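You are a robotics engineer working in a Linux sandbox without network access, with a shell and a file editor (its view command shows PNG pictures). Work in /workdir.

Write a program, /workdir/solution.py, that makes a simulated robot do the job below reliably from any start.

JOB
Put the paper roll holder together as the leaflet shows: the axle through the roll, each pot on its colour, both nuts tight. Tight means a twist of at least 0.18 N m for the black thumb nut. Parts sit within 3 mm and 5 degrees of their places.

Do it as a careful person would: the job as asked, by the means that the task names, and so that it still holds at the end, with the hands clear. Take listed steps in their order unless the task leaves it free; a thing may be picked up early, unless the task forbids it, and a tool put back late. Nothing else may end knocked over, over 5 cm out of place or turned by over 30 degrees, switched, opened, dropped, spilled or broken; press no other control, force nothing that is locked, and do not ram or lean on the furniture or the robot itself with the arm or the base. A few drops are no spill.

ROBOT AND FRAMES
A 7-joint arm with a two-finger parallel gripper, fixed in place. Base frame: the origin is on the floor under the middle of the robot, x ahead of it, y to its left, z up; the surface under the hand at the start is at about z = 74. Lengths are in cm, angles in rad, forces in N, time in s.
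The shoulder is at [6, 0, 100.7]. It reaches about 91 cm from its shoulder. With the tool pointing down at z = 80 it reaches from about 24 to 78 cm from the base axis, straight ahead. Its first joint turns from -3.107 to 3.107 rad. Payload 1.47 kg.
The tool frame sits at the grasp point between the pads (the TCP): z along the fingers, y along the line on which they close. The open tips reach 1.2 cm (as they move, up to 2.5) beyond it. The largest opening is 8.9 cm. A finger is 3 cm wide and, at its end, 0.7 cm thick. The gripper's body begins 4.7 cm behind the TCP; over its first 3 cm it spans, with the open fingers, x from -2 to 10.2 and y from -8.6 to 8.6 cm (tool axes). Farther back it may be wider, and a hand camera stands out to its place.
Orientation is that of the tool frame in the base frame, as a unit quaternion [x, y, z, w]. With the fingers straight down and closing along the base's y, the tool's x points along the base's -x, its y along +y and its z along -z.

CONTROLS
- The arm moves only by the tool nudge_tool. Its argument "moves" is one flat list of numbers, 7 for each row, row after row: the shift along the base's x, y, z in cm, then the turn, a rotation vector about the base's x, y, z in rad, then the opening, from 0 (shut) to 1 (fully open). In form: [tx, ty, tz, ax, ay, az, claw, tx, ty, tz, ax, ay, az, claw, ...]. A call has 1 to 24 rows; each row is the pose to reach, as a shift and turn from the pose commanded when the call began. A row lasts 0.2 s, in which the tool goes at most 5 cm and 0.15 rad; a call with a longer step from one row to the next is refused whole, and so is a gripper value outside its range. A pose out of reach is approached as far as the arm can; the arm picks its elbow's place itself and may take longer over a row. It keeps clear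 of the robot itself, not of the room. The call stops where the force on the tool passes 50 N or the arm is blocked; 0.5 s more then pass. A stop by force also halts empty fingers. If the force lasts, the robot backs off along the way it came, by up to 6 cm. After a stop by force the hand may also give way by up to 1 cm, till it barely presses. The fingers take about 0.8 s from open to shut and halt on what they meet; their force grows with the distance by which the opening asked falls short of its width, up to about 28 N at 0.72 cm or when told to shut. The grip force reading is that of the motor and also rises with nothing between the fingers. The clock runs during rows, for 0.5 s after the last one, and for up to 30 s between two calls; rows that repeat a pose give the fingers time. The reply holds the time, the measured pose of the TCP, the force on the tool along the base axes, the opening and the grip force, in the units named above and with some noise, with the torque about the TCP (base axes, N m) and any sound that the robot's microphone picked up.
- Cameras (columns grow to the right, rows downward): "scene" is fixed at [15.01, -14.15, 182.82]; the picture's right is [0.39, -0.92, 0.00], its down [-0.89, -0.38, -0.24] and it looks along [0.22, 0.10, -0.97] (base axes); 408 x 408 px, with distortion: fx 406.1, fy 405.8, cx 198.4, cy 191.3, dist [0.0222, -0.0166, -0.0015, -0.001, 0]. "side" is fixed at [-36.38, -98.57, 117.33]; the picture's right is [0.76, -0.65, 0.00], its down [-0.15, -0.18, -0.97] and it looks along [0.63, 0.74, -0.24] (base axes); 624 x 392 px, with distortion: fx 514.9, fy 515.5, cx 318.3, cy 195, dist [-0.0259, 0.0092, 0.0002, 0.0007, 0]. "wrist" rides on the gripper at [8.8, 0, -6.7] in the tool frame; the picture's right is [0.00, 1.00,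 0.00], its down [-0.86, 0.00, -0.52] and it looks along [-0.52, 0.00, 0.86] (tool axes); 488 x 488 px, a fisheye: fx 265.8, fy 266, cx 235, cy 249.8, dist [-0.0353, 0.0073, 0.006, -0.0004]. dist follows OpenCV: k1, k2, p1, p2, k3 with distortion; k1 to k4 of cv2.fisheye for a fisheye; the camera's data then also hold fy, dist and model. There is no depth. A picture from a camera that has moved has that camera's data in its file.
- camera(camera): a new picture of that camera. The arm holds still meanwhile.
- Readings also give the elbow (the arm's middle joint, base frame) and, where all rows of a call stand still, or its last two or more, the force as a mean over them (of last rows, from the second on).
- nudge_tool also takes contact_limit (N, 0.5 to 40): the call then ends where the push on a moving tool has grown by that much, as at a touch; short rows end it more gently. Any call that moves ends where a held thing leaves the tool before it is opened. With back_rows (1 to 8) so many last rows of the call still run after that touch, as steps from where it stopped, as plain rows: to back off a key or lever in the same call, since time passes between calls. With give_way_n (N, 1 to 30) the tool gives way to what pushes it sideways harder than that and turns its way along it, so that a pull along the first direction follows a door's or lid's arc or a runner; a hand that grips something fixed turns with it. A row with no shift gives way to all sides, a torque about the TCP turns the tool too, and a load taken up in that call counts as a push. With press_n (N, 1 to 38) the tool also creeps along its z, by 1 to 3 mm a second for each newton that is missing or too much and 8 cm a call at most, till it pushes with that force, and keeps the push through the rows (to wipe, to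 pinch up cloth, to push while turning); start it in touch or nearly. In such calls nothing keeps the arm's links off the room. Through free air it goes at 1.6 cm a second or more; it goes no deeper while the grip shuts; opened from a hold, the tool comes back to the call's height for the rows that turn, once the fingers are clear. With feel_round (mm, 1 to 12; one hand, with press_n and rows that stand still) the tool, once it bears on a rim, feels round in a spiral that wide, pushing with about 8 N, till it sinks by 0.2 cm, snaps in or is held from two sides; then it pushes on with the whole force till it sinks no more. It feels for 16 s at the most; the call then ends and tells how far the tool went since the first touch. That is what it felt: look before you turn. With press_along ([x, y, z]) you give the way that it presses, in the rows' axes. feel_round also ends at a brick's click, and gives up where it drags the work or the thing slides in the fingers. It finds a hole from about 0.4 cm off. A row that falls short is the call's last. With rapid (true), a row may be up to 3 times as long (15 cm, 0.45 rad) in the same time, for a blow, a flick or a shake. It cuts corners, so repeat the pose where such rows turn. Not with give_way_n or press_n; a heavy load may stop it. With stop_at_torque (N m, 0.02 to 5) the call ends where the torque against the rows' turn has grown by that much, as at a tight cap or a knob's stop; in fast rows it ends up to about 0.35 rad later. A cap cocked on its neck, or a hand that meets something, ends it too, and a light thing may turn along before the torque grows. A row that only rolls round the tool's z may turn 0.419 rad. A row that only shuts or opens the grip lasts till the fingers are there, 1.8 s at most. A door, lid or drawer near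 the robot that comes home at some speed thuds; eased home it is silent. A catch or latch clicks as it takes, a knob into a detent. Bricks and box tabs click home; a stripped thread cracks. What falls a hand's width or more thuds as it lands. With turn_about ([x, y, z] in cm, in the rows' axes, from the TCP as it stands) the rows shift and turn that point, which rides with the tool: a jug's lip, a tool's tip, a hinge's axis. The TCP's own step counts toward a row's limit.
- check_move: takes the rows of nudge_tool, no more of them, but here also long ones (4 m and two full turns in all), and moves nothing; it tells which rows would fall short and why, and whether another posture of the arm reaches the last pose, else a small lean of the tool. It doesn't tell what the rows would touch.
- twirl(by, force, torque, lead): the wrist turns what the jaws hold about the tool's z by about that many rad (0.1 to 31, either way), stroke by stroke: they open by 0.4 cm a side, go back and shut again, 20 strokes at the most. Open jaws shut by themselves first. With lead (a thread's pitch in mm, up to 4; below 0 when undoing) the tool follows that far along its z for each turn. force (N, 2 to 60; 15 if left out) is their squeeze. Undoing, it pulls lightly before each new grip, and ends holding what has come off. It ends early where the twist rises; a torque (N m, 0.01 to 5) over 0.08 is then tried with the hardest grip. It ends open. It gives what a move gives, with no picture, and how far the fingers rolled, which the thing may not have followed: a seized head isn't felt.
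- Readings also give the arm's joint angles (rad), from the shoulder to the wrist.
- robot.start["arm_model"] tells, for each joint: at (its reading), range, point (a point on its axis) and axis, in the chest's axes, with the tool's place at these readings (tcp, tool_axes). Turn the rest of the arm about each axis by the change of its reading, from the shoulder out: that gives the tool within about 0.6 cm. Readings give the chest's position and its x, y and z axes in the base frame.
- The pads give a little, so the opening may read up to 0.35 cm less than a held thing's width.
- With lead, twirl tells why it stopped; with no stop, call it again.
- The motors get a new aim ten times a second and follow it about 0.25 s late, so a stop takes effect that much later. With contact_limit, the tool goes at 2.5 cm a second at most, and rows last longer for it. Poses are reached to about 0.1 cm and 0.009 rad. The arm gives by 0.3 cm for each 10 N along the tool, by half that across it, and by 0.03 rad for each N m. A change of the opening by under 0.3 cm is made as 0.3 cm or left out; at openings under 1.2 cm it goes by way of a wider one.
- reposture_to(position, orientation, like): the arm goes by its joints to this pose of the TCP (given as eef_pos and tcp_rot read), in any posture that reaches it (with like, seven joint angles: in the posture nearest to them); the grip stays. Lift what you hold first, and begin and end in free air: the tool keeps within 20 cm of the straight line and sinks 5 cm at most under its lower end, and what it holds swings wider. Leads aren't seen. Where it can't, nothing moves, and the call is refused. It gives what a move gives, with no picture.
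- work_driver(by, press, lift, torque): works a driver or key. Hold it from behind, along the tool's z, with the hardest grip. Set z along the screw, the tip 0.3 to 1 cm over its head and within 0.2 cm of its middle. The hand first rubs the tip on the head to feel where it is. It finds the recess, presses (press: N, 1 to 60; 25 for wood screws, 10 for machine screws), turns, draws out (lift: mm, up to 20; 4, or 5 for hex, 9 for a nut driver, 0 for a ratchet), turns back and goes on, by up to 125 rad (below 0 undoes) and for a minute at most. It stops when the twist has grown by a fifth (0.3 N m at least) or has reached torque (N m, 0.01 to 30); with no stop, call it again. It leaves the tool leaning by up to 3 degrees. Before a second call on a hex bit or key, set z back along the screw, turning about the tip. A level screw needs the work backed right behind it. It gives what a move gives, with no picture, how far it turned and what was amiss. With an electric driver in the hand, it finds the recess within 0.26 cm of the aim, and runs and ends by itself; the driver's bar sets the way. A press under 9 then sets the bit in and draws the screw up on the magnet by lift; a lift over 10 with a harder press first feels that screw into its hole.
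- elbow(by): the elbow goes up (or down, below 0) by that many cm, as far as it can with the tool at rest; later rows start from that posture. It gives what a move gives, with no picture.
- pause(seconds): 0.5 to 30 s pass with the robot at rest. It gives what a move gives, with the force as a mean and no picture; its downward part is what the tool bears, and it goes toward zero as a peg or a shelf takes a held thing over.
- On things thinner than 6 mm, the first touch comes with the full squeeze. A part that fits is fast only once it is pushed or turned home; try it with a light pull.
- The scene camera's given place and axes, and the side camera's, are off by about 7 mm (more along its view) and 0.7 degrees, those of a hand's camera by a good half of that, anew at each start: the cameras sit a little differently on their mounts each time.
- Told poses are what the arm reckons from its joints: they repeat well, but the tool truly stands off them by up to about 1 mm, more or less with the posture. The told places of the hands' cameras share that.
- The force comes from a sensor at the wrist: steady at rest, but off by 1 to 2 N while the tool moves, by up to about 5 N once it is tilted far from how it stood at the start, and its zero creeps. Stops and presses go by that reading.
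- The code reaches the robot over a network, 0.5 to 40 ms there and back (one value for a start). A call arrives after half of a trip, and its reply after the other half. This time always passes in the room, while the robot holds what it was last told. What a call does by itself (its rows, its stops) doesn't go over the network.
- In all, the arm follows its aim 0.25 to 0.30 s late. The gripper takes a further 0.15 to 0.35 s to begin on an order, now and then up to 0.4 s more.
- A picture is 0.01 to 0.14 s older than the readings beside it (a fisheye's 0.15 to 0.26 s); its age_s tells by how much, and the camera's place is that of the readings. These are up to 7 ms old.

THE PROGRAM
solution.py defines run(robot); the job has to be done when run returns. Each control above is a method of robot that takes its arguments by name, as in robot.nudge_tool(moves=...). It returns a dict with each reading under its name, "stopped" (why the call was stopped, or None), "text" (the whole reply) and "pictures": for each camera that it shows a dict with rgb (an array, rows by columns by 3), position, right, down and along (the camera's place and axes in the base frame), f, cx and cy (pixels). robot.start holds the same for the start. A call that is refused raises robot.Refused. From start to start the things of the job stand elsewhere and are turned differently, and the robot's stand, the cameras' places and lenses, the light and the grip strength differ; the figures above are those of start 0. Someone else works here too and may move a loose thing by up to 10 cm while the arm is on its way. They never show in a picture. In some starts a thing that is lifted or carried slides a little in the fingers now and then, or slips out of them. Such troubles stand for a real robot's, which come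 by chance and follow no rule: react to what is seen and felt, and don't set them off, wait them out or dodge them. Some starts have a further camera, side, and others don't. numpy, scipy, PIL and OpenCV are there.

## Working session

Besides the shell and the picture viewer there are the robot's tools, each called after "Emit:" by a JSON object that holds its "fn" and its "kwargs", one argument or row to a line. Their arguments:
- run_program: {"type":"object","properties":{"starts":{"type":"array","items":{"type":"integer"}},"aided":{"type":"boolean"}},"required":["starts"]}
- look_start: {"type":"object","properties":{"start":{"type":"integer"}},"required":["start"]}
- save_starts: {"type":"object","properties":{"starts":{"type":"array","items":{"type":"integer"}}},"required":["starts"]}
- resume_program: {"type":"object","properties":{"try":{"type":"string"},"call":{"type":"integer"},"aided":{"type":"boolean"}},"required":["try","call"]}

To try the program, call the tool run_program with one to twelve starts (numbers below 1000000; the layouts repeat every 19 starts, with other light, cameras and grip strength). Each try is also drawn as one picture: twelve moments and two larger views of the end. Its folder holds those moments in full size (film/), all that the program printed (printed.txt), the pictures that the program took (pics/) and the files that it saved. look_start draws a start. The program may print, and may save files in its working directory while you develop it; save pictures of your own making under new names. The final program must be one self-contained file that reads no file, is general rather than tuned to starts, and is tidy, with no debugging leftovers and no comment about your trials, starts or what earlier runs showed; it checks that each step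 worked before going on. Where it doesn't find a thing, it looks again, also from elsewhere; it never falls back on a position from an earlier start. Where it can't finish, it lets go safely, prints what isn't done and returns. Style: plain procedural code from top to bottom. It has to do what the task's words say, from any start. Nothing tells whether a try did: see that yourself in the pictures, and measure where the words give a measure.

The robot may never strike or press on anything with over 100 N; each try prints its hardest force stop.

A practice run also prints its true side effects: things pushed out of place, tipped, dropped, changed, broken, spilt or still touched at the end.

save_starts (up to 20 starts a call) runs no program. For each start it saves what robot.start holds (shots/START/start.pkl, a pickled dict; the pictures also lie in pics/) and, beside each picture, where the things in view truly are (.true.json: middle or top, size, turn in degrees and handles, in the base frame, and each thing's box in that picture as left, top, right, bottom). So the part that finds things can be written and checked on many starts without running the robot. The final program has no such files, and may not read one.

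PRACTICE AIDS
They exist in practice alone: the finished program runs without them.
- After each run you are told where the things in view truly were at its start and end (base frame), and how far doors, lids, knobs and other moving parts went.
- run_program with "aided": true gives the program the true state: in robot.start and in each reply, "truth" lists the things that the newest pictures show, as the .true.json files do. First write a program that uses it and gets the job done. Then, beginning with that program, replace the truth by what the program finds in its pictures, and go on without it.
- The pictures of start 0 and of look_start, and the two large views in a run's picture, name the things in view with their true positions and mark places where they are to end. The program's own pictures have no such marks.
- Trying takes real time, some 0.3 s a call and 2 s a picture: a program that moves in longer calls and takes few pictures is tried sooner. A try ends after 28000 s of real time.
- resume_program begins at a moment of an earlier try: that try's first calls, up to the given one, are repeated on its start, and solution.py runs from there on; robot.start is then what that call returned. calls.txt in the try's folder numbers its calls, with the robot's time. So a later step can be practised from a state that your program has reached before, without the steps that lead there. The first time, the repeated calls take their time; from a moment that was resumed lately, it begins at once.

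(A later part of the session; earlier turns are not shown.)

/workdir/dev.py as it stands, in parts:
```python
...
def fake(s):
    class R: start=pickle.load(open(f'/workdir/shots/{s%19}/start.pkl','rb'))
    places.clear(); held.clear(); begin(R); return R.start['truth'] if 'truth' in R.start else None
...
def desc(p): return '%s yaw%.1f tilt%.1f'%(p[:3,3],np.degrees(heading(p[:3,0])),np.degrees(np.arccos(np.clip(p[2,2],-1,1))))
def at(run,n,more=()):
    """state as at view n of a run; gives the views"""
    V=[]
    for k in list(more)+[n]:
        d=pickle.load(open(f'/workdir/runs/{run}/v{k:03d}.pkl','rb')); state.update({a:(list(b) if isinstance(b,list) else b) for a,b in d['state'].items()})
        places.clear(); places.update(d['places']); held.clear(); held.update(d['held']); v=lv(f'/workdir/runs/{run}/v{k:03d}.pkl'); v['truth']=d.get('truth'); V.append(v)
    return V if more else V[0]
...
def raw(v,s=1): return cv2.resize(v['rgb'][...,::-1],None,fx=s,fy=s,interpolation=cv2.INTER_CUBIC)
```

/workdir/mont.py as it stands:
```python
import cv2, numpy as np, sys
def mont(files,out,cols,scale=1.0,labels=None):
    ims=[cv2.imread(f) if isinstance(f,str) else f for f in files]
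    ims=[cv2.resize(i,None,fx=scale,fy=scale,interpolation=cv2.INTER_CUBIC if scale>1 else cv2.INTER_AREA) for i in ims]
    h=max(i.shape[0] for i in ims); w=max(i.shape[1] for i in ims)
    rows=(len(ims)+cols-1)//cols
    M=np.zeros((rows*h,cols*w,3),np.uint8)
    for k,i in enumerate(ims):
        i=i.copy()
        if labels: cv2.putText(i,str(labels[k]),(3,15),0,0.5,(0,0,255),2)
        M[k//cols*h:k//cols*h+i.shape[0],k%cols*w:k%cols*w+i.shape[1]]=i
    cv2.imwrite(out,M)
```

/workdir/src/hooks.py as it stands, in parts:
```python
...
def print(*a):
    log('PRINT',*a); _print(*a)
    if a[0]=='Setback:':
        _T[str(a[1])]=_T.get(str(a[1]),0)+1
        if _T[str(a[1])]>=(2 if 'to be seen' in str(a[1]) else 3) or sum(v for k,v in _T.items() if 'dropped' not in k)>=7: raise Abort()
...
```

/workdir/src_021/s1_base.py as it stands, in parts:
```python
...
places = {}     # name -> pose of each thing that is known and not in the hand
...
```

```bash
cd /workdir && cat src/hooks.py src/drops.py dev.py; ls runs/022_start127; sed -n '/ 44[0-9] /,/ 475 /p' runs/022_start127/log.txt | cut -c1-220 | head -80
```

```text
np.set_printoptions(precision=2,suppress=True,linewidth=200)
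import pickle,time as _time,traceback as _tb
LOG=open('log.txt','w'); _n=[0,0]; _T={}
def log(*a):
    LOG.write('[%d t%.0f c%.0f] '%(_n[1],state['reading']['time'],_time.process_time())+' '.join(str(x) for x in a)+'\n'); LOG.flush()
def desc(p): return '%s yaw%.1f tilt%.1f'%(p[:3,3],np.degrees(heading(p[:3,0])),np.degrees(np.arccos(np.clip(p[2,2],-1,1))))
def tdesc(t): return '%s hd%.0f lean%.0f'%(t[:3,3],np.degrees(heading(t[:3,0])),np.degrees(np.arccos(-t[2,2].clip(-1,1))))
_KEY={'base':'holder base','leaflet':'leaflet','bar':'guide bar','roll':'drawing','axle':'axle','board':'board','cheek':'cheek','nut':'nut'}
def terr(n,p):
    T=[t for t in state.get('truth') or [] if (n.split()[0]+' crayon' if 'pot' in n else _KEY[kind_of(n)]) in t['name']]
    if not T: return ''
    t=min(T,key=lambda t:length(np.array(t['centre'])-p[:3,3]))
    return 'ERR%s y%s t%s'%(p[:3,3]-t['centre'],t['yaw'],t['tilt'])
_command=command
def command(control,aim,**a):
    s=_command(control,aim,**a); _n[1]+=1; r=state['reading']
    LOG.write('   . %d %s %s t%.0f %s F%s M%s w%.2f j%.2f %s\n'%(_n[1],control,{k:v for k,v in a.items() if k not in('moves','position','like','orientation')} or '',r['time'],np.array(r['eef_pos']),np.array(r['contact_force']),np.array(r['moment']),r['opening'],r['joint angles'][6],(r['stopped'] or '')+(' || '+r['text'].split('chest axes')[-1][55:600].replace('\n',' | ') if control=='twirl' or 'feel_round' in a or 'sound' in r['text'] or 'microphone' in r['text'] else ''))); LOG.flush(); return s
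def take_view():
    state["reading"] = state["robot"].pause(seconds=0.5)
    r=state["robot"].camera(camera="wrist"); _n[1]+=2
    d=dict(state['reading']); d.update(r); d.update(places=dict(places),held=dict(held),state={k:(list(v) if isinstance(v,list) else v) for k,v in state.items() if k not in('robot','reading','truth')},mount=state['mount'],table=state['table'],calibrated=state['calibrated'])
    pickle.dump(d,open('v%03d.pkl'%_n[0],'wb')); LOG.write('   . %d view v%03d\n'%(_n[1],_n[0])); _n[0]+=1
    state['truth']=r.get('truth')
    return make_view(r["pictures"]["wrist"], tool_pose(), state["reading"]["opening"])
def _wrap(name,after=None,before=None):
    f=globals()[name]
    def g(*a,**k):
        if before: before(*a,**k)
        r=f(*a,**k)
        if after: after(r,*a,**k)
        return r
    globals()[name]=g
def _snap(tag):
    pickle.dump(dict(places=dict(places),held=dict(held),state={k:v for k,v in state.items() if k not in('robot','reading','truth')}),open('state%04d.pkl'%_n[1],'wb')); log('==== STEP',tag)
_last={}
_wrap('refine',lambda r,n,*a,**k:_last.update(share=r[1]))
_wrap('survey',lambda r:[log('survey',n,desc(p)) for n,p in places.items()])
_wrap('measure',lambda r,n,g:log('measure',n,r,'%.2f'%_last.get('share',0),*((desc(places[n]),terr(n,places[n])) if r else (desc(g),))))
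_wrap('recheck',lambda r,n,v:log(' recheck',n,r,desc(places[n]),terr(n,places[n])) if n in('base','roll') or not r else 0)
_wrap('regauge',lambda r,v:log(' regauge',load(),held[load()][:3,3],terr(load(),v['tool']@held[load()])))
_wrap('pick',None,lambda n,g,w,t:log('pick',n,w,g[:3,3],tdesc(t)))
_wrap('bring',lambda r,*a,**k:log('brought',load(),tdesc(r)))
_wrap('lower',lambda r,*a:log('lower short %.2f'%r))
_wrap('sink',lambda r,*a:log('sink',r))
_wrap('travel',lambda r,g:0 if r else log(' travel failed',tdesc(g)))
_wrap('axle_in',lambda r,roll,*a:log('axle_in',None if r is None else ((inverse(roll)@r)[:3,3],terr('axle',r))))
_wrap('free_turn',lambda r,*a:log('free_turn',r[1:]))
for _f in ('rearrange','free_hand','release','inspect','feed_axle','push_axle','screw_down'): _wrap(_f,None,lambda *a,_f=_f:log(_f,*a[:1]))
for _f in ('mount','mount_roll','mount_nut'): _wrap(_f,lambda r,n:log('DONE',n) if r else 0,_snap)
_print=print
class Abort(Exception): pass
def print(*a):
    log('PRINT',*a); _print(*a)
    if a[0]=='Setback:':
        _T[str(a[1])]=_T.get(str(a[1]),0)+1
        if _T[str(a[1])]>=(2 if 'to be seen' in str(a[1]) else 3) or sum(v for k,v in _T.items() if 'dropped' not in k)>=7: raise Abort()
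def _limit(n):
    _T2[n]=_T2.get(n,0)+1
    if _T2[n]>10 or state['reading']['time']>LIMIT: raise Abort()
_T2={}; LIMIT=2800
for _f in ('mount','mount_roll','mount_nut'): _wrap(_f,None,_limit)
_wrap('rather',lambda r,a,b,m:log('  slid? %.2f %.2f'%(a[1],b[1])) if held and sys._getframe(2).f_code.co_name=='regauge' else 0)
import sys
_work=work
_W=[]
def work(names,step):
    if names in _W: return
    try: _work(names,step)
    except Abort:
        _W.append(names); log('ABORT step',names); _print('ABORT step',names); _T.clear(); _T2[0]=_T2.get(0,0)+1
        if _T2[0]>2 or state['reading']['time']>LIMIT: raise
        free_hand(); state['mounted']+=[n for n in names if n not in state['mounted'] and n in places]
_run=run
def run(robot):
    try: _run(robot)
    except Abort: log('ABORT'); _print('ABORT')
    except Exception: log(_tb.format_exc()); raise
_rng=np.random.default_rng(); _D={}
_P={'pot':0.3,'cheek':0.45,'roll':0.75,'axle':0.35,'bar':0.75,'nut':0.45}
_travel=travel
def travel(goal):
    _D['at']=None
    if held and load() not in _D:
        _D[load()]=1
        if _rng.random()<_P[kind_of(load())]:
            w=find_way(goal)
            if w:
                n=int(abs((w[1][1]-w[0][1])*(1,1,1,1,.5,.5,.2)).max()/0.07)+1
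                _D['at']=int(_rng.integers(0,n+1))
    r=_travel(goal)
    if _D['at'] is not None: _drop()
    return r
def _drop():
    _D['at']=None; log('DROP',load(),tdesc(state['aim'])); set_opening(state['width']+1.2); set_opening(0)
    state['reading']=state['robot'].pause(seconds=1.0); _n[1]+=1
    raise Stuck('the %s was dropped'%load())
_swing=swing
def swing(p,j):
    if _D.get('at') is not None:
        if _D['at']==0: _drop()
        _D['at']-=1
    return _swing(p,j)
LIMIT=4000
import sys,pickle,glob,json,time,os
from mont import mont
for f in sorted(glob.glob('/workdir/src/s[1-9]_*.py')): exec(compile(open(f).read(),f,'exec'))
np.set_printoptions(precision=2,suppress=True,linewidth=200)
def fake(s):
    class R: start=pickle.load(open(f'/workdir/shots/{s%19}/start.pkl','rb'))
    places.clear(); held.clear(); begin(R); return R.start['truth'] if 'truth' in R.start else None
def truth(s):
    d={}
    for f in sorted(glob.glob(f'/workdir/shots/{s%19}/pics/*.true.json')):
        for t in json.load(open(f))['things']: d[(t['name'],tuple(t['centre']))]=t
    return list(d.values())
def lv(f):
    r=pickle.load(open(f,'rb')); state['reading']=r; v=make_view(r['pictures']['wrist'],tool_pose(),r['opening']); v['rgb']=r['pictures']['wrist']['rgb']; v['file']=f; return v
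def draw(v,names=None,s=1,crop=None,poses=None):
    im=cv2.resize(v['rgb'][...,::-1],None,fx=s,fy=s,interpolation=cv2.INTER_CUBIC); K=poses or known_in(v); U=[]
    for n in names or K:
        e,uv,nn=edges_in(v,n,K[n],False); U.append(uv)
        for u in (uv+.5)*s-.5: cv2.circle(im,(int(round(u[0])),int(round(u[1]))),0 if s<2 else 1,(255,0,255),-1)
    if crop:
        U=np.vstack(U) if sum(map(len,U)) else np.array([[244,244]]); c=(U.min(0)+U.max(0))/2*s; im=cv2.getRectSubPix(im,(crop,crop),(round(c[0]),round(c[1])))
    return im
def desc(p): return '%s yaw%.1f tilt%.1f'%(p[:3,3],np.degrees(heading(p[:3,0])),np.degrees(np.arccos(np.clip(p[2,2],-1,1))))
def at(run,n,more=()):
    """state as at view n of a run; gives the views"""
    V=[]
    for k in list(more)+[n]:
        d=pickle.load(open(f'/workdir/runs/{run}/v{k:03d}.pkl','rb')); state.update({a:(list(b) if isinstance(b,list) else b) for a,b in d['state'].items()})
        places.clear(); places.update(d['places']); held.clear(); held.update(d['held']); v=lv(f'/workdir/runs/{run}/v{k:03d}.pkl'); v['truth']=d.get('truth'); V.append(v)
    return V if more else V[0]
def tru(v,key): return [(t['centre'],t['yaw'],t['tilt']) for t in v['truth'] if key in t['name']]
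def raw(v,s=1): return cv2.resize(v['rgb'][...,::-1],None,fx=s,fy=s,interpolation=cv2.INTER_CUBIC)
calls.txt
film
film.png
log.txt
pics
printed.txt
solution.py
state0049.pkl
state0109.pkl
state0161.pkl
state0169.pkl
state0191.pkl
state0224.pkl
state0270.pkl
state0277.pkl
state0336.pkl
state0343.pkl
state0379.pkl
state0386.pkl
state0427.pkl
state0434.pkl
state0494.pkl
state0530.pkl
state0550.pkl
state0561.pkl
state0608.pkl
state0647.pkl
state0673.pkl
state0691.pkl
state0734.pkl
state0773.pkl
state0781.pkl
state0862.pkl
state0869.pkl
state0914.pkl
state0997.pkl
v000.pkl
v001.pkl
v002.pkl
v003.pkl
v004.pkl
v005.pkl
v006.pkl
v007.pkl
v008.pkl
v009.pkl
v010.pkl
v011.pkl
v012.pkl
v013.pkl
v014.pkl
v015.pkl
v016.pkl
v017.pkl
v018.pkl
v019.pkl
v020.pkl
v021.pkl
v022.pkl
v023.pkl
v024.pkl
v025.pkl
v026.pkl
v027.pkl
v028.pkl
v029.pkl
v030.pkl
v031.pkl
v032.pkl
v033.pkl
v034.pkl
v035.pkl
v036.pkl
v037.pkl
v038.pkl
v039.pkl
v040.pkl
v041.pkl
v042.pkl
v043.pkl
v044.pkl
v045.pkl
v046.pkl
v047.pkl
v048.pkl
v049.pkl
v050.pkl
v051.pkl
v052.pkl
v053.pkl
v054.pkl
v055.pkl
v056.pkl
v057.pkl
v058.pkl
v059.pkl
v060.pkl
v061.pkl
v062.pkl
v063.pkl
v064.pkl
v065.pkl
v066.pkl
v067.pkl
v068.pkl
v069.pkl
v070.pkl
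v071.pkl
v072.pkl
v073.pkl
v074.pkl
v075.pkl
v076.pkl
v077.pkl
v078.pkl
v079.pkl
v080.pkl
v081.pkl
v082.pkl
v083.pkl
v084.pkl
v085.pkl
v086.pkl
v087.pkl
v088.pkl
v089.pkl
v090.pkl
v091.pkl
v092.pkl
v093.pkl
v094.pkl
v095.pkl
v096.pkl
v097.pkl
v098.pkl
v099.pkl
v100.pkl
v101.pkl
v102.pkl
v103.pkl
v104.pkl
v105.pkl
v106.pkl
v107.pkl
v108.pkl
v109.pkl
v110.pkl
v111.pkl
v112.pkl
v113.pkl
v114.pkl
v115.pkl
v116.pkl
v117.pkl
v118.pkl
v119.pkl
v120.pkl
v121.pkl
v122.pkl
v123.pkl
v124.pkl
v125.pkl
v126.pkl
v127.pkl
v128.pkl
v129.pkl
v130.pkl
v131.pkl
v132.pkl
v133.pkl
v134.pkl
v135.pkl
v136.pkl
v137.pkl
v138.pkl
v139.pkl
v140.pkl
v141.pkl
v142.pkl
v143.pkl
v144.pkl
v145.pkl
v146.pkl
v147.pkl
v148.pkl
v149.pkl
v150.pkl
v151.pkl
v152.pkl
v153.pkl
v154.pkl
v155.pkl
v156.pkl
v157.pkl
v158.pkl
v159.pkl
v160.pkl
   . 441 view v073
[441 t674 c153]  recheck base True [42.11  1.81 76.33] yaw-96.4 tilt0.2 ERR[0.01 0.01 0.23] y-96.0 t0
[441 t674 c161] measure second cheek True 0.74 [ 52.68 -21.88  78.96] yaw-89.3 tilt0.0 ERR[0.08 0.02 0.06] y-90.0 t0
[441 t674 c161] pick second cheek 1.6 [ 0. -0.  1.] [ 52.68 -21.88  79.96] hd-179 lean0
   . 442 nudge_tool  t683 [ 54.34 -21.75  89.25] F[ 0.9 -0.2 -0.5] M[ 0.02  0.12 -0.01] w2.59 j-0.43 
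   . 443 reposture_to  t686 [ 53.54 -21.8   88.85] F[ 0.6  0.3 -0.5] M[-0.05  0.08  0.  ] w2.59 j1.12 
   . 444 reposture_to  t689 [ 52.67 -21.93  88.51] F[ 0.5  0.2 -0.4] M[-0.04  0.06  0.01] w2.59 j2.67 
   . 445 nudge_tool  t690 [ 52.7  -21.93  85.98] F[ 0.8  0.2 -0.7] M[-0.05  0.1   0.  ] w2.59 j2.67 
   . 447 view v074
   . 448 nudge_tool  t692 [ 52.71 -21.85  84.03] F[ 0.7  0.1 -0.5] M[-0.05  0.08  0.  ] w2.59 j2.67 
   . 449 nudge_tool {'contact_limit': 6} t694 [ 52.71 -21.86  79.98] F[ 0.5  0.1 -0.5] M[-0.03  0.06  0.  ] w2.59 j2.68 
   . 450 nudge_tool  t695 [ 52.72 -21.87  79.99] F[ 0.6  0.1 -0.4] M[-0.03  0.07  0.01] w1.61 j2.68 
   . 451 nudge_tool  t696 [ 52.7  -21.85  81.95] F[ 0.6  0.  -1. ] M[-0.01  0.08 -0.01] w1.61 j2.68 
   . 452 nudge_tool  t697 [ 52.7  -21.84  83.92] F[ 0.7  0.2 -0.8] M[-0.06  0.09  0.  ] w1.61 j2.68 
   . 454 view v075
[454 t698 c161]  regauge second cheek [-0.01  0.02  0.94] ERR[0.06 0.07 0.13] y-89.0 t0
   . 455 nudge_tool  t700 [ 45.42 -18.49  84.32] F[ 0.8  0.  -0.2] M[-0.01  0.12  0.  ] w1.61 j2.68 
   . 456 reposture_to  t702 [ 45.04 -17.47  84.41] F[ 1.3 -2.2 -0.7] M[-0.19  0.12 -0.1 ] w1.61 j2.39 
   . 457 reposture_to  t703 [ 44.77 -16.96  84.63] F[ 1.7 -8.7  0.5] M[-0.69 -0.01 -0.34] w1.73 j2.09 
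   . 458 reposture_to  t704 [ 44.44 -15.96  84.76] F[ 3.2 -8.7  1.3] M[-0.66 -0.19 -0.21] w1.63 j1.76 
   . 459 reposture_to  t705 [ 43.95 -14.89  84.87] F[ 2.9 -7.1  3.1] M[-0.47 -0.1  -0.04] w1.63 j1.44 
   . 460 reposture_to  t706 [ 43.32 -13.85  84.85] F[ 1.9 -4.8  3.7] M[-0.36 -0.07 -0.05] w1.61 j1.11 
   . 461 reposture_to  t707 [ 42.87 -12.89  84.88] F[ 2.1 -4.   4.6] M[-0.39 -0.1  -0.04] w1.61 j0.80 
   . 462 reposture_to  t708 [ 42.24 -12.08  84.8 ] F[ 1.1 -5.2  4.6] M[-0.52 -0.02 -0.08] w1.61 j0.50 
   . 463 reposture_to  t709 [ 41.53 -11.29  84.64] F[-0.1 -7.6  4.1] M[-0.72  0.03 -0.21] w1.75 j0.19 
   . 464 reposture_to  t710 [ 40.99 -10.39  84.6 ] F[ 1.2 -6.1  2.8] M[-0.63 -0.16 -0.18] w2.09 j-0.13 
   . 465 nudge_tool  t711 [ 40.96 -10.36  84.45] F[ 0.3 -5.6  5.1] M[-0.65 -0.1  -0.17] w2.09 j-0.13 
   . 467 view v076
[467 t712 c163]   slid? 0.34 0.49
[467 t712 c163]  regauge second cheek [ 0. -0.  1.] ERR[-1.34  1.43  3.72] y83.0 t71
[467 t712 c163]  recheck base True [41.62  1.81 76.33] yaw-95.3 tilt0.2 ERR[-0.18 -1.59  0.23] y-95.0 t0
   . 468 nudge_tool  t714 [ 40.73 -10.4   84.42] F[ 1.9 -6.   1.5] M[-0.56 -0.1  -0.13] w2.09 j-0.15 
[468 t714 c163] brought second cheek [ 40.53 -10.13  80.16] hd-5 lean0
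   . 469 nudge_tool {'contact_limit': 5} t716 [ 40.64 -10.6   83.47] F[ 0.6 -3.5 -0.6] M[-0.3   0.1  -0.06] w2.09 j-0.14 stopped in row 5: the force on the tool changed by as much as was asked; the commanded pose now lie
[469 t716 c163] lower short 3.31
   . 470 nudge_tool  t717 [ 40.7  -10.58  84.12] F[ 0.1 -2.8 -0.5] M[-0.25  0.13 -0.11] w1.99 j-0.14 
[470 t717 c163] sink False
   . 471 nudge_tool  t718 [ 40.66 -10.29  84.22] F[ 1.  -5.9  0.1] M[-0.49  0.02 -0.14] w2.04 j-0.17 
   . 473 view v077
[473 t719 c164]   slid? 0.33 0.52
[473 t719 c164]  regauge second cheek [ 0. -0.  1.] ERR[-1.35  1.61  3.94] y85.0 t71
[473 t719 c164]  recheck base True [41.61  1.77 76.33] yaw-95.2 tilt0.2 ERR[-0.19 -1.63  0.23] y-95.0 t0
   . 474 nudge_tool  t721 [ 40.65 -10.26  84.26] F[ 0.5 -5.3  1.3] M[-0.48  0.1  -0.16] w2.04 j-0.17 
[474 t721 c164] brought second cheek [ 40.54 -10.17  80.16] hd-5 lean0
   . 475 nudge_tool {'contact_limit': 5} t723 [ 40.81 -10.35  82.88] F[-0.1 -2.5  2.3] M[-0.3   0.11 -0.09] w2.09 j-0.16 stopped in row 5: the force on the tool changed by as much as was asked; the commanded pose now lie
```

```bash
cd /workdir && grep -v '^   \. ' runs/022_start127/log.txt | sed -n 1,110p | cut -c1-170 | grep -v "recheck base" ; cat > t30.py <<'E'
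from dev import *
fake(127)
V=at('022_start127',76,[73,74,75])
for t in V[2]['truth']: print(t['name'],t['centre'],t['yaw'],t['tilt'])
for n,p in places.items(): print(n,desc(p))
cv2.imwrite('o.png',np.vstack([np.hstack([raw(V[0]),raw(V[1])]),np.hstack([raw(V[2]),raw(V[3])])]))
E
python3 t30.py
```

```text
[49 t85 c81] survey base [42.15  2.05 76.34] yaw-96.8 tilt0.1
[49 t85 c81] survey leaflet [74.95  2.71 74.08] yaw0.3 tilt0.1
[49 t85 c81] survey bar [47.53 26.95 77.17] yaw177.6 tilt0.0
[49 t85 c81] survey roll [48.17 42.12 78.06] yaw-2.5 tilt0.0
[49 t85 c81] survey roll board [47.87 34.95 75.84] yaw177.6 tilt0.0
[49 t85 c81] survey axle [47.68 34.09 77.64] yaw177.8 tilt0.0
[49 t85 c81] survey parts board [ 46.66 -29.41  75.84] yaw-179.5 tilt0.0
[49 t85 c81] survey red pot [ 33.67 -41.42  78.65] yaw-170.6 tilt0.0
[49 t85 c81] survey yellow pot [ 60.04 -40.22  78.65] yaw-75.2 tilt0.0
[49 t85 c81] survey green pot [ 49.59 -34.19  78.66] yaw120.4 tilt0.0
[49 t85 c81] survey blue pot [ 69.44 -29.37  76.55] yaw-178.4 tilt90.0
[49 t85 c81] survey first cheek [ 41.62 -21.93  78.97] yaw-89.8 tilt0.0
[49 t85 c81] survey second cheek [ 52.61 -21.85  78.97] yaw-89.5 tilt0.0
[49 t85 c81] survey first nut [ 31.65 -20.51  76.5 ] yaw141.0 tilt0.0
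[49 t85 c81] survey second nut [ 31.8  -26.22  76.5 ] yaw157.4 tilt0.0
[49 t85 c81] ==== STEP blue pot
[71 t145 c86] measure blue pot True 0.72 [ 69.44 -29.36  76.6 ] yaw-178.3 tilt90.2 ERR[0.04 0.04 0.1 ] y-88.0 t90
[71 t145 c87] rearrange blue pot
[71 t145 c91] pick blue pot 5.0 [-0.77 -0.    0.09] [ 70.16 -29.34  76.88] hd2 lean15
[84 t165 c92]  regauge blue pot [-0.77  0.03  0.03] ERR[-0.   -0.01  0.22] y-89.0 t90
[104 t184 c93]  regauge blue pot [-0.84  0.02  0.1 ] ERR[-0.08 -0.06  0.1 ] y-97.0 t90
[105 t185 c93] brought blue pot [39.96  2.29 79.2 ] hd-7 lean15
[107 t189 c93] lower short -0.14
[107 t189 c93] release
[109 t192 c93] ==== STEP blue pot
[126 t214 c99] measure blue pot True 0.74 [39.28  2.65 78.84] yaw172.8 tilt90.1 ERR[-0.02  0.05  0.14] y-97.0 t90
[126 t214 c99] pick blue pot 5.0 [-0.69 -0.    1.5 ] [40.62  2.48 79.79] hd-7 lean30
[139 t228 c100]  regauge blue pot [-0.63  0.01  1.52] ERR[-0.02  0.07  0.11] y-97.0 t90
[156 t244 c100]  regauge blue pot [-0.67  0.02  1.36] ERR[-0.02 -0.04  0.09] y-73.0 t0
[157 t245 c100] brought blue pot [47.68 -9.67 79.39] hd23 lean60
[159 t249 c100] lower short 0.09
[159 t249 c100] sink True
[159 t249 c100] release
[161 t252 c100] ==== STEP blue pot
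[169 t262 c102] measure blue pot True 0.83 [48.51 -9.35 78.21] yaw5.5 tilt0.0 ERR[0.01 0.05 0.11] y-73.0 t0
[169 t262 c102] DONE blue pot
[169 t262 c102] ==== STEP yellow pot
[178 t280 c104] measure yellow pot True 0.93 [ 60.06 -40.19  78.8 ] yaw-11.4 tilt0.0 ERR[-0.04  0.01  0.2 ] y20.0 t0
[178 t280 c104] pick yellow pot 5.0 [ 0.  -0.   1.1] [ 60.06 -40.19  79.9 ] hd-41 lean0
[183 t287 c104] PRINT Setback: the yellow pot has moved
[183 t287 c104] free_hand
[191 t298 c105] measure base True 0.95 [42.16  2.01 76.34] yaw-96.8 tilt0.1 ERR[-0.04  0.01  0.24] y-97.0 t0
[191 t298 c105] ==== STEP green pot
[199 t311 c110] measure green pot True 0.80 [ 49.65 -34.19  78.67] yaw-76.6 tilt0.0 ERR[0.05 0.01 0.07] y10.0 t0
[199 t311 c110] pick green pot 5.0 [ 0.  -0.   1.1] [ 49.65 -34.19  79.77] hd-32 lean0
[211 t330 c111]  regauge green pot [0.06 0.03 1.03] ERR[ 0.   -0.01  0.1 ] y10.0 t0
[214 t334 c112] DROP green pot [ 51.57 -26.69  89.17] hd-16 lean0
[217 t339 c112] PRINT Setback: the green pot was dropped
[217 t339 c112] free_hand
[224 t349 c112] measure base True 0.93 [42.17  2.02 76.32] yaw-96.8 tilt0.1 ERR[-0.03  0.02  0.22] y-97.0 t0
[224 t349 c112] ==== STEP red pot
[232 t363 c114] measure red pot True 0.82 [ 33.7  -41.4   78.67] yaw-1.1 tilt0.0 ERR[-0.    0.    0.07] y77.0 t0
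[232 t363 c114] pick red pot 5.0 [ 0.  -0.   1.1] [ 33.7  -41.4   79.77] hd-61 lean0
[244 t379 c114]  regauge red pot [0.02 0.04 1.05] ERR[-0.03  0.01  0.12] y77.0 t0
[265 t398 c115]  regauge red pot [-0.01  0.02  1.03] ERR[-0.05 -0.04  0.12] y162.0 t0
[266 t399 c116] brought red pot [50.98 11.59 79.13] hd23 lean0
[268 t404 c116] lower short 0.14
[268 t404 c116] sink True
[268 t404 c116] release
[270 t406 c116] ==== STEP red pot
[277 t413 c117] measure red pot True 0.82 [51.   11.58 78.18] yaw24.1 tilt0.1 ERR[ 0.   -0.02  0.08] y162.0 t0
[277 t413 c117] DONE red pot
[277 t413 c117] ==== STEP yellow pot
[286 t431 c125] measure yellow pot False 0.28 [ 60.06 -40.19  78.8 ] yaw-11.4 tilt0.0
[303 t468 c127]  recheck green pot False [ 51.61 -26.73  78.34] yaw-168.6 tilt0.3 ERR[-0.49  1.77 -0.26] y29.0 t0
[303 t468 c128] measure yellow pot True 0.86 [ 57.74 -34.72  78.68] yaw-80.7 tilt0.0 ERR[ 0.04 -0.02  0.08] y20.0 t0
[303 t468 c128] pick yellow pot 5.0 [ 0.  -0.   1.1] [ 57.74 -34.72  79.78] hd-36 lean0
[315 t482 c129]  regauge yellow pot [0.03 0.04 1.04] ERR[-0.03  0.    0.17] y20.0 t0
[331 t498 c129]  regauge yellow pot [0.06 0.03 1.04] ERR[-0.   -0.04  0.12] y94.0 t0
[332 t499 c129] brought yellow pot [50.13  4.6  79.15] hd38 lean1
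[334 t503 c129] lower short 0.16
[334 t503 c129] sink True
[334 t503 c129] release
[336 t506 c129] ==== STEP yellow pot
[343 t513 c131] measure yellow pot True 0.85 [50.2   4.6  78.18] yaw3.2 tilt0.1 ERR[-0.   -0.    0.08] y94.0 t0
[343 t513 c131] DONE yellow pot
[343 t513 c131] ==== STEP green pot
[351 t530 c140] measure green pot True 0.70 [ 52.18 -28.51  78.67] yaw-50.2 tilt0.0 ERR[ 0.08 -0.01  0.07] y29.0 t0
[351 t530 c140] pick green pot 5.0 [ 0.  -0.   1.1] [ 52.18 -28.52  79.77] hd-50 lean0
[363 t553 c140]  regauge green pot [0.09 0.04 1.02] ERR[-0.03 -0.02  0.13] y29.0 t0
[374 t564 c141]  regauge green pot [0.08 0.01 1.01] ERR[ 0.04 -0.04  0.14] y118.0 t0
[375 t565 c141] brought green pot [49.28 -2.37 79.13] hd38 lean1
[377 t569 c141] lower short 0.17
[377 t569 c141] sink True
[377 t569 c141] release
[379 t572 c141] ==== STEP green pot
[386 t579 c142] measure green pot True 0.82 [49.3  -2.35 78.18] yaw-2.0 tilt0.1 ERR[-0.   -0.05  0.08] y117.0 t0
[386 t579 c142] DONE green pot
[386 t579 c142] ==== STEP first cheek
[394 t596 c150] measure first cheek True 0.77 [ 41.66 -21.98  78.97] yaw-90.5 tilt0.1 ERR[ 0.06 -0.08  0.07] y-90.0 t0
[394 t596 c150] pick first cheek 1.6 [-0. -0.  1.] [ 41.65 -21.98  79.97] hd-1 lean0
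[406 t617 c151]  regauge first cheek [-0.02  0.05  0.93] ERR[-0.03 -0.08  0.13] y-91.0 t0
[421 t630 c151]  regauge first cheek [0.01 0.04 0.88] ERR[-0.05  0.01  0.18] y-97.0 t0
[422 t631 c151] brought first cheek [43.61 14.01 79.98] hd-7 lean0
[424 t635 c151] lower short 1.37
[425 t652 c151] sink True
[425 t652 c151] release
[427 t656 c151] ==== STEP first cheek
roll holder base [42.1, 1.8, 76.1] -96.0 0
slotted holder cheek [43.4, 13.7, 79.1] -96.0 0
slotted holder cheek [52.7, -21.9, 82.9] -89.0 0
green crayon pot [49.2, -2.5, 78.1] 117.0 0
red crayon pot [50.9, 11.4, 78.1] 162.0 0
blue crayon pot [48.5, -9.5, 78.1] -73.0 0
yellow crayon pot [50.1, 4.4, 78.1] 94.0 0
drawing paper roll [48.3, 42.1, 78.0] -3.0 0
wooden roll axle [47.9, 33.9, 77.6] -3.0 0
paper guide bar [47.6, 26.9, 77.1] -3.0 0
black thumb nut [31.9, -26.2, 76.4] 139.0 0
black thumb nut [31.7, -20.5, 76.4] 101.0 0
holder parts board [46.7, -29.4, 74.9] -90.0 0
paper roll holder leaflet [75.0, 2.5, 87.3] -90.0 0
base [42.11  1.81 76.33] yaw-96.4 tilt0.2
leaflet [74.95  2.71 74.08] yaw0.3 tilt0.1
bar [47.53 26.95 77.17] yaw177.6 tilt0.0
roll [48.17 42.12 78.06] yaw-2.5 tilt0.0
roll board [47.87 34.95 75.84] yaw177.6 tilt0.0
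axle [47.68 34.09 77.64] yaw177.8 tilt0.0
parts board [ 46.67 -29.41  75.85] yaw-179.5 tilt0.1
first nut [ 31.69 -20.55  76.5 ] yaw130.2 tilt0.0
second nut [ 31.86 -26.24  76.5 ] yaw165.0 tilt0.0
blue pot [48.53 -9.53 78.21] yaw5.9 tilt0.1
red pot [50.84 11.41 78.16] yaw24.6 tilt0.1
yellow pot [50.09  4.42 78.17] yaw3.6 tilt0.1
green pot [49.23 -2.53 78.18] yaw-1.6 tilt0.2
first cheek [43.43 13.73 79.25] yaw-96.2 tilt0.0
```

View /workdir/o.png

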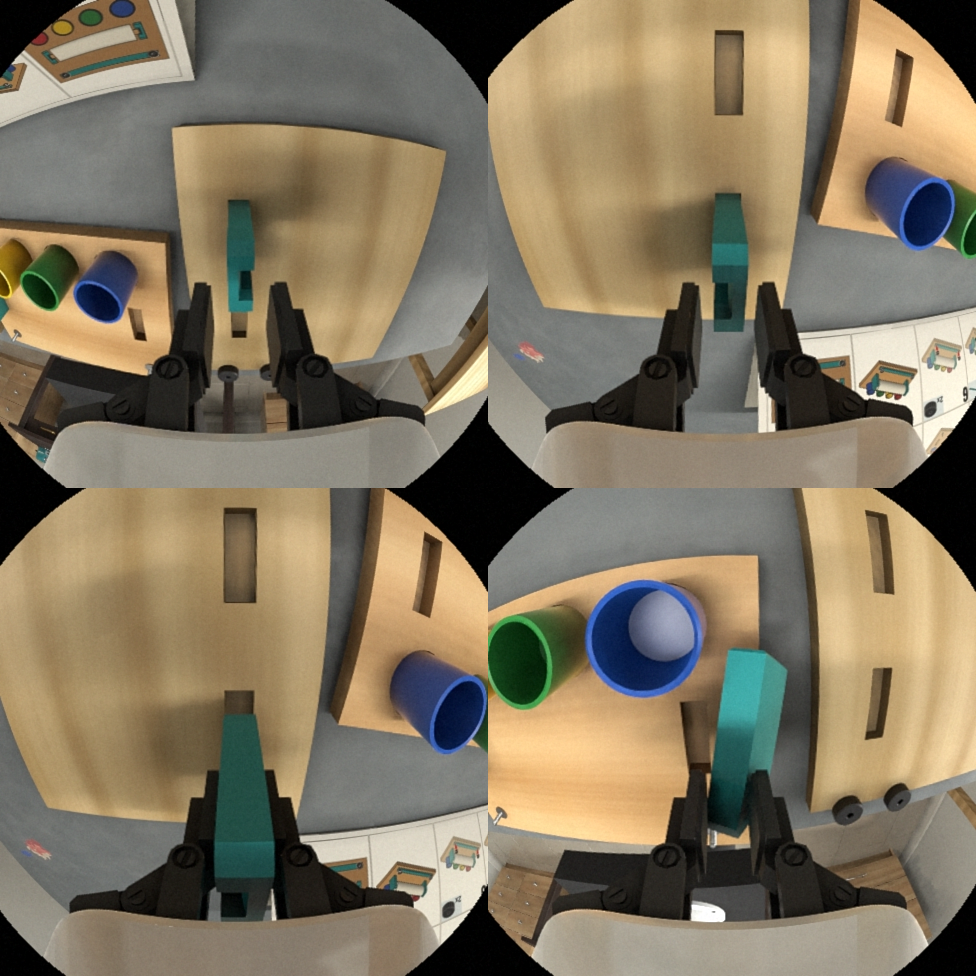

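```bash
cd /workdir && for d in runs/01[4-9]* runs/02*; do n=$(grep -c '] pick ' $d/log.txt 2>/dev/null); s=$(grep -h 'PRINT Setback' $d/log.txt 2>/dev/null| grep -i 'slipped\|come up' | sed 's/.*Setback: //' | tr '\n' ';'); l=$(grep -h 'slid?' $d/log.txt | awk '{if($(NF)>$(NF-1)+0.1 && $(NF)>0.6) c++} END{print c+0}'); if [ -n "$s" ] || [ "$l" != 0 ]; then echo "$d picks=$n slides=$l $s"; fi; done; cat t29.py
```

```text
runs/016_start38 picks=9 slides=6 
runs/016_start40 picks=15 slides=4 
runs/016_start41 picks=8 slides=2 
runs/016_start47 picks=11 slides=5 
runs/016_start50 picks=4 slides=5 
runs/017_start10 picks=14 slides=2 
runs/017_start14 picks=13 slides=3 
runs/017_start17 picks=14 slides=2 
runs/017_start2 picks=12 slides=2 
runs/017_start66 picks=11 slides=1 
runs/017_start7 picks=1 slides=1 
runs/018_start35 picks=14 slides=2 the green pot slipped out of the fingers;
runs/018_start49 picks=18 slides=3 the axle slipped out of the fingers;
runs/018_start57 picks=21 slides=3 
runs/018_start60 picks=13 slides=1 
runs/018_start69 picks=14 slides=1 
runs/020_start59 picks=13 slides=3 
runs/020_start79 picks=12 slides=1 
runs/020_start88 picks=12 slides=2 the axle slipped out of the fingers;the second nut slipped out of the fingers;
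runs/021_start102 picks=13 slides=0 the red pot slipped out of the fingers;
runs/021_start107 picks=17 slides=2 
runs/021_start108 picks=12 slides=1 
runs/021_start111 picks=13 slides=0 the second nut slipped out of the fingers;
runs/021_start112 picks=15 slides=2 the red pot slipped out of the fingers;
runs/021_start113 picks=14 slides=2 the axle slipped out of the fingers;
runs/021_start97 picks=13 slides=0 the second cheek slipped out of the fingers;
runs/022_start114 picks=23 slides=4 
runs/022_start117 picks=14 slides=1 the first nut slipped out of the fingers;
runs/022_start118 picks=13 slides=1 
runs/022_start122 picks=22 slides=2 the yellow pot slipped out of the fingers;the green pot slipped out of the fingers;the first cheek slipped out of the fingers;the second nut slipped out of the fingers;
runs/022_start125 picks=25 slides=4 the red pot slipped out of the fingers;the first nut slipped out of the fingers;
runs/022_start128 picks=23 slides=2 
runs/022_start129 picks=13 slides=3 
from dev import *
import dev,re
seen=set()
for d in sorted(glob.glob('runs/0[12]*_start*'),reverse=True):
    s=int(d.split('start')[1])
    if not os.path.exists(d+'/log.txt') or s%19 in seen: continue
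    m=re.search(r'\[(\d+) [^\]]*\] ==== STEP roll',open(d+'/log.txt').read())
    if not m: continue
    try: S=pickle.load(open('%s/state%04d.pkl'%(d,int(m.group(1))),'rb'))
    except Exception as e: continue
    fake(s); places.update(S['places']); state.update(S['state']); state['reading']={'opening':0.0}
    if 'axle' not in places: continue
    seen.add(s%19)
    goals = [(turn(half * Z) @ shift(0.2 - ROLL_LENGTH / 2), -14.2 * np.cos(half) * X) for half in (0, PI)]
    G=goals_on('roll',goals)
    w=plan('axle',places['axle'],G,grips('axle'))
    out=[]
    for k in (0,1):
        ok=plan('axle',places['axle'],G[k:k+1],grips('axle')) is not None
        keep=places['axle']; places['axle']=G[k][0]
        offset=axle_offset()
        end = places["roll"] @ turn((offset > 0) * PI * Z) @ shift(-AXLE_LENGTH / 2, 0, -SAG - 0.1)
        lead = -(abs(offset) + 1.5) * end[:3, 0]
        n=sum(strain('axle',end @ turn(lean*X)@ tool_down((way < 0) * PI, way * pitch) @ shift(-1.5 * way, 0, -tip_reach(0)),0,lead)<np.inf for lean,pitch, way in product((0, 0.3, -0.3, 0.6, -0.6),(0, 0.25, 0.5), (1, -1)))
        places['axle']=keep; out.append((ok,n))
    nroll=sum(plan('roll',places['roll'],goals_on('base',goals_for('roll')),[g]) is not None for g in grips('roll'))
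    print(d,s%19,'chosen',w and w[3],out,'roll grips',nroll,flush=True)grep: runs/019_start57/log.txt: No such file or directory
```

```bash
cd /workdir && for d in runs/022_*; do grep -v '^   \. ' $d/log.txt | awk -v d=$d '/==== STEP/{st=$1} /\] measure/{m[$5" "$6]=$0; last=$0} /no room|no way to push|not to be seen/{print d, st, $0; print "      ", last}' | cut -c1-190 | awk 'NR%2==1{k=$8$9$10$11$12$13$14$15$16$17; a=$0} NR%2==0{if(k!=p){print a; print $0}; p=k}'; done
```

```text
runs/022_start114 [666 [681 t966 c210] PRINT Setback: there is no room to take hold of the roll
       [672 t954 c205] measure roll True 0.93 [45.57 27.67 78.08] yaw-3.9 tilt2.2 ERR[ 0.07 -0.03  0.18] y-4.0 t31
runs/022_start114 [728 [735 t1052 c236] PRINT Setback: there is no room to take hold of the bar
       [735 t1052 c234] measure bar True 0.84 [39.2  34.43 76.59] yaw174.4 tilt17.4 ERR[ 0.   -0.37 -0.51] y-6.0 t0
runs/022_start117 [533 [623 t1008 c293] PRINT Setback: the roll is not to be seen
       [623 t1008 c293] measure roll False 0.32 [45.56 13.06 79.09] yaw93.2 tilt0.0
runs/022_start117 [731 [755 t1235 c358] PRINT Setback: there is no room to take hold of the bar
       [755 t1235 c357] measure bar True 0.63 [36.17 21.31 76.8 ] yaw29.5 tilt0.2 ERR[ 0.07  0.01 -0.  ] y30.0 t177
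runs/022_start118 [227 [307 t495 c163] PRINT Setback: the blue pot is not to be seen
       [307 t495 c163] measure blue pot False 0.52 [ 18.25 113.96  77.88] yaw169.4 tilt48.4
runs/022_start118 [316 [420 t715 c237] PRINT Setback: the yellow pot is not to be seen
       [420 t715 c237] measure yellow pot False 0.14 [22.46 36.26 76.44] yaw3.1 tilt90.0
runs/022_start118 [477 [543 t930 c315] PRINT Setback: the blue pot is not to be seen
       [543 t930 c315] measure blue pot False 0.35 [ 18.45 115.1   76.5 ] yaw46.0 tilt90.0
runs/022_start118 [686 [716 t1188 c354] PRINT Setback: there is no room to take hold of the axle
       [716 t1188 c351] measure axle True 0.56 [-6.28 61.08 75.96] yaw131.0 tilt0.0 ERR[23.72  7.48 75.16] y-172.0 t89
runs/022_start118 [1007 [1039 t1674 c417] PRINT Setback: there is no room to take hold of the second nut
       [1039 t1674 c413] measure second nut True 0.87 [39.89 57.65 75.44] yaw-128.6 tilt43.5 ERR[-0.01  0.05  0.04] y159.0 t134
runs/022_start122 [768 [783 t1194 c372] PRINT Setback: there is no room to take hold of the axle
       [783 t1194 c369] measure axle True 0.56 [31.74 46.72 75.89] yaw97.4 tilt0.0 ERR[46.74  0.92 75.09] y-176.0 t172
runs/022_start123 [570 [593 t859 c156] PRINT Setback: there is no room to take hold of the bar
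       [593 t859 c154] measure bar True 0.94 [40.49 30.67 74.5 ] yaw1.1 tilt0.0 ERR[-0.01 -0.03  0.  ] y1.0 t180
runs/022_start124 [697 [704 t999 c219] PRINT Setback: there is no room to take hold of the bar
       [704 t999 c218] measure bar True 0.49 [27.29 52.86 77.89] yaw38.2 tilt16.1 ERR[ 0.99  0.46 -3.51] y39.0 t0
runs/022_start124 [1137 [1218 t1812 c376] PRINT Setback: the blue pot is not to be seen
       [1184 t1766 c357] measure blue pot False 0.14 [28.37 56.55 78.75] yaw135.7 tilt90.0
runs/022_start124 [1227 [1319 t1998 c440] PRINT Setback: the green pot is not to be seen
       [1296 t1965 c433] measure green pot False 0.45 [26.82 49.44 78.3 ] yaw-20.4 tilt90.0
runs/022_start124 [1327 [1390 t2112 c482] PRINT Setback: the blue pot is not to be seen
       [1356 t2056 c456] measure blue pot False 0.21 [28.42 56.59 78.74] yaw136.0 tilt90.0
runs/022_start125 [276 [288 t426 c196] PRINT Setback: there is no room to take hold of the yellow pot
       [288 t426 c139] measure yellow pot True 0.91 [74.37 20.83 77.67] yaw37.0 tilt26.1 ERR[-0.03 -0.07  0.17] y-132.0 t25
runs/022_start127 [494 [521 t820 c236] PRINT Setback: there is no room to take hold of the second cheek
       [521 t820 c217] measure second cheek True 0.86 [ 44.85 -16.04  75.84] yaw86.9 tilt89.3 ERR[-0.05  0.06  0.04] y90.0 t90
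runs/022_start127 [608 [639 t1078 c329] PRINT Setback: there is no room to take hold of the axle
       [639 t1078 c327] measure axle True 0.39 [33.09 22.18 74.5 ] yaw87.6 tilt0.0 ERR[  7.79 -18.42  73.7 ] y172.0 t128
runs/022_start128 [1008 [1043 t1446 c271] PRINT Setback: there is no room to take hold of the roll
       [1033 t1431 c267] measure roll True 0.93 [63.3   6.2  76.82] yaw90.0 tilt0.0 ERR[ 0.1  -0.    0.02] y-90.0 t38
runs/022_start128 [1135 [1141 t1579 c288] PRINT Setback: there is no room to take hold of the bar
       [1141 t1579 c287] measure bar True 0.88 [40.05  4.9  76.8 ] yaw-68.9 tilt0.0 ERR[-0.05 -0.    0.1 ] y-69.0 t0
runs/022_start128 [1432 [1502 t2060 c379] PRINT Setback: there is no room to take hold of the second nut
       [1502 t2060 c373] measure second nut True 0.56 [33.68 16.13 75.78] yaw-91.4 tilt102.1 ERR[-13.92  25.93  -1.02] y-42.0 t180
runs/022_start128 [1509 [1518 t2086 c402] PRINT Setback: there is no room to take hold of the first nut
       [1518 t2086 c383] measure first nut True 0.94 [47.67 -9.8  76.96] yaw-133.1 tilt0.0 ERR[ 0.07 -0.    0.16] y-42.0 t180
runs/022_start128 [1605 [1627 t2304 c481] PRINT Setback: there is no room to take hold of the second nut
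       [1627 t2304 c476] measure second nut True 0.67 [ 37.8  -38.44  76.01] yaw-91.8 tilt68.2 ERR[-0.   -0.54  0.61] y-6.0 t90
runs/022_start128 [1635 [1645 t2337 c502] PRINT Setback: there is no room to take hold of the first nut
       [1645 t2337 c484] measure first nut True 0.79 [47.67 -9.75 76.98] yaw-137.2 tilt0.0 ERR[0.07 0.05 0.18] y-42.0 t180
runs/022_start129 [319 [359 t522 c172] PRINT Setback: there is no room to take hold of the green pot
       [359 t522 c147] measure green pot True 0.88 [ 60.46 -13.08  76.53] yaw1.6 tilt89.9 ERR[-0.04 -0.08  0.03] y-88.0 t90
runs/022_start129 [506 [515 t796 c275] PRINT Setback: there is no room to take hold of the first cheek
       [515 t796 c259] measure first cheek True 0.57 [ 54.43 -15.02  76.7 ] yaw92.1 tilt92.4 ERR[0.13 3.78 0.1 ] y-87.0 t90
runs/022_start129 [737 [831 t1310 c368] PRINT Setback: there is no way to push the axle in
       [823 t1301 c366] measure roll True 0.94 [49.82  7.14 81.79] yaw78.5 tilt15.3 ERR[ 0.02 -0.06  0.09] y79.0 t16
runs/022_start129 [910 [917 t1437 c386] PRINT Setback: there is no room to take hold of the bar
       [917 t1437 c385] measure bar True 0.85 [39.23 15.06 76.72] yaw51.1 tilt0.0 ERR[-0.07 -0.14  0.02] y51.0 t180
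runs/022_start130 [691 [707 t1001 c215] PRINT Setback: there is no way to push the axle in
       [698 t988 c212] measure roll True 0.96 [46.09 15.98 82.78] yaw95.0 tilt22.1 ERR[-0.01  0.08  0.08] y-85.0 t30
runs/022_start130 [749 [757 t1076 c232] PRINT Setback: there is no room to take hold of the bar
       [757 t1076 c230] measure bar True 0.73 [45.23 41.49 77.1 ] yaw170.9 tilt0.1 ERR[ 0.03 -0.01  0.  ] y-9.0 t0
```

```bash
cd /workdir && cat t20.py mont.py; python3 - <<'E'
import cv2,glob,numpy as np
ims=[]
for s in (114,117,123,124,128,129):
    f=sorted(glob.glob(f'runs/022_start{s}/film/*'))
    print(s,[x.split('/')[-1] for x in f][-4:])
E
```

```text
from dev import *
import dev
d=pickle.load(open(sys.argv[1],'rb')); places.update(d['places']); state.update(d['state']); 
state['reading']={'opening':6.0}
n=sys.argv[2]; print(desc(places[n]),places[n][2,:3])
G=goals_on('base',goals_for(n))
dev.pick=lambda n,g,w,t:print('pick',w,g[:3,3],desc(t)); dev.put_down=lambda a,e:print('put',a,desc(places[a]@e[0][0]),(places[a]@e[0][0])[2,:3])
t0=time.time(); rearrange(n,G,grips(n)); print(time.time()-t0)
import cv2, numpy as np, sys
def mont(files,out,cols,scale=1.0,labels=None):
    ims=[cv2.imread(f) if isinstance(f,str) else f for f in files]
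    ims=[cv2.resize(i,None,fx=scale,fy=scale,interpolation=cv2.INTER_CUBIC if scale>1 else cv2.INTER_AREA) for i in ims]
    h=max(i.shape[0] for i in ims); w=max(i.shape[1] for i in ims)
    rows=(len(ims)+cols-1)//cols
    M=np.zeros((rows*h,cols*w,3),np.uint8)
    for k,i in enumerate(ims):
        i=i.copy()
        if labels: cv2.putText(i,str(labels[k]),(3,15),0,0.5,(0,0,255),2)
        M[k//cols*h:k//cols*h+i.shape[0],k%cols*w:k%cols*w+i.shape[1]]=i
    cv2.imwrite(out,M)
114 ['08_1224s.png', '09_1431s.png', '10_1762s.png', '11_2094s.png']
117 ['08_1092s.png', '09_1280s.png', '10_1497s.png', '11_1730s.png']
123 ['08_793s.png', '09_927s.png', '10_1093s.png', '11_1238s.png']
124 ['08_1192s.png', '09_1409s.png', '10_1732s.png', '11_2126s.png']
128 ['08_1245s.png', '09_1535s.png', '10_1892s.png', '11_2337s.png']
129 ['08_967s.png', '09_1132s.png', '10_1325s.png', '11_1488s.png']
```

```bash
cd /workdir && OMP_NUM_THREADS=1 timeout 550 python3 t29.py; grep -h -A3 'axle slipped' runs/0*/log.txt | grep -v '^   \. ' | cut -c1-150 | head; for d in 018_start49 020_start88 021_start113; do grep -B7 'axle slipped' runs/$d/log.txt | cut -c1-150; done
```

```text
runs/022_start130 16 chosen 1 [(False, 0), (True, 14)] roll grips 8
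runs/022_start129 15 chosen 0 [(True, 25), (False, 0)] roll grips 8
runs/022_start128 14 chosen 0 [(True, 25), (False, 0)] roll grips 8
runs/022_start127 13 chosen 0 [(True, 21), (False, 0)] roll grips 8
runs/022_start125 11 chosen 0 [(True, 21), (False, 0)] roll grips 8
runs/022_start124 10 chosen 0 [(True, 10), (False, 0)] roll grips 2
runs/022_start123 9 chosen 0 [(True, 20), (False, 0)] roll grips 8
runs/022_start122 8 chosen 0 [(True, 21), (False, 0)] roll grips 8
runs/022_start119 5 chosen 0 [(True, 23), (False, 0)] roll grips 8
runs/022_start118 4 chosen 0 [(True, 14), (False, 0)] roll grips 5
runs/022_start117 3 chosen 0 [(True, 23), (False, 0)] roll grips 8
runs/022_start114 0 chosen 0 [(True, 20), (False, 0)] roll grips 8
runs/021_start97 2 chosen 0 [(True, 19), (False, 0)] roll grips 7
runs/021_start96 1 chosen 0 [(True, 29), (False, 0)] roll grips 8
runs/021_start113 18 chosen 0 [(True, 18), (False, 0)] roll grips 7
runs/021_start112 17 chosen 0 [(True, 19), (False, 0)] roll grips 7
runs/021_start107 12 chosen 0 [(True, 17), (False, 0)] roll grips 5
runs/021_start102 7 chosen 0 [(True, 15), (False, 0)] roll grips 7
runs/021_start101 6 chosen 0 [(True, 25), (False, 0)] roll grips 8
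[447 t856 c361] PRINT Setback: the axle slipped out of the fingers
[447 t856 c361] free_hand
--
[367 t645 c255] PRINT Setback: the axle slipped out of the fingers
[367 t645 c255] free_hand
--
[423 t707 c184] PRINT Setback: the axle slipped out of the fingers
[423 t707 c184] free_hand
   . 440 reposture_to  t845 [ 5.26 58.63 88.9 ] F[ 0.1  0.1 -0.2] M[ 0.    0.03 -0.02] w2.61 j1.36 
   . 441 nudge_tool  t846 [ 5.36 58.61 84.16] F[-0.2  0.4 -0.2] M[-0.05  0.   -0.05] w2.61 j1.48 
   . 443 view v081
   . 444 nudge_tool  t848 [ 6.   59.47 82.47] F[ 0.5 -0.3  0.3] M[0.02 0.11 0.03] w2.61 j1.49 
   . 445 nudge_tool {'contact_limit': 6} t850 [ 7.29 61.02 79.01] F[0.2 0.1 0. ] M[-0.02  0.06 -0.01] w2.61 j1.52 
   . 446 nudge_tool  t852 [ 7.29 61.02 79.02] F[0.  0.3 0.4] M[-0.04  0.03 -0.03] w1.55 j1.52 
   . 447 nudge_tool  t853 [ 7.31 61.01 80.95] F[-0.4  0.  -0.2] M[-0.02  0.   -0.04] w1.55 j1.48 
[447 t856 c361] PRINT Setback: the axle slipped out of the fingers
   . 362 nudge_tool {'contact_limit': 6} t636 [ 6.63 68.55 78.94] F[ 0.1  0.2 -0.4] M[-0.02  0.   -0.03] w2.61 j1.47 
   . 363 nudge_tool  t637 [ 6.62 68.55 78.92] F[-0.2  0.2 -0.1] M[-0.03 -0.02 -0.04] w1.59 j1.47 
   . 364 nudge_tool  t639 [ 6.6  68.49 80.94] F[ 0.2 -0.1 -0.8] M[0.01 0.03 0.  ] w1.59 j1.44 
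   . 365 nudge_tool  t640 [ 6.66 68.53 82.94] F[ 0.4  0.2 -0.8] M[0.01 0.04 0.02] w1.11 j1.40 
   . 367 view v068
[367 t641 c255]   slid? 0.47 0.89
[367 t641 c255]  regauge axle [ 1.63 -0.06  4.4 ] ERR[0.14 0.29 2.31] y52.0 t0
[367 t645 c255] PRINT Setback: the axle slipped out of the fingers
   . 416 reposture_to  t696 [ 5.9  56.61 88.94] F[ 0.2  0.1 -0.1] M[0.01 0.03 0.01] w2.59 j1.52 
   . 417 nudge_tool  t697 [ 5.81 56.65 84.16] F[0.3 0.2 0. ] M[0.   0.04 0.02] w2.59 j1.65 
   . 419 view v077
   . 420 nudge_tool  t699 [ 6.59 57.33 82.47] F[ 0.4 -0.1  0.1] M[0.02 0.07 0.04] w2.59 j1.67 
   . 421 nudge_tool {'contact_limit': 6} t701 [ 8.15 58.58 78.96] F[ 0.4  0.5 -0.1] M[-0.05  0.06  0.  ] w2.59 j1.71 
   . 422 nudge_tool  t703 [ 8.1  58.61 78.97] F[0.  0.3 0.2] M[-0.02  0.02  0.  ] w1.57 j1.71 
   . 423 nudge_tool  t704 [ 8.07 58.59 81.01] F[ 0.3  0.2 -0.5] M[0.   0.04 0.01] w1.57 j1.66 
[423 t707 c184] PRINT Setback: the axle slipped out of the fingers
```

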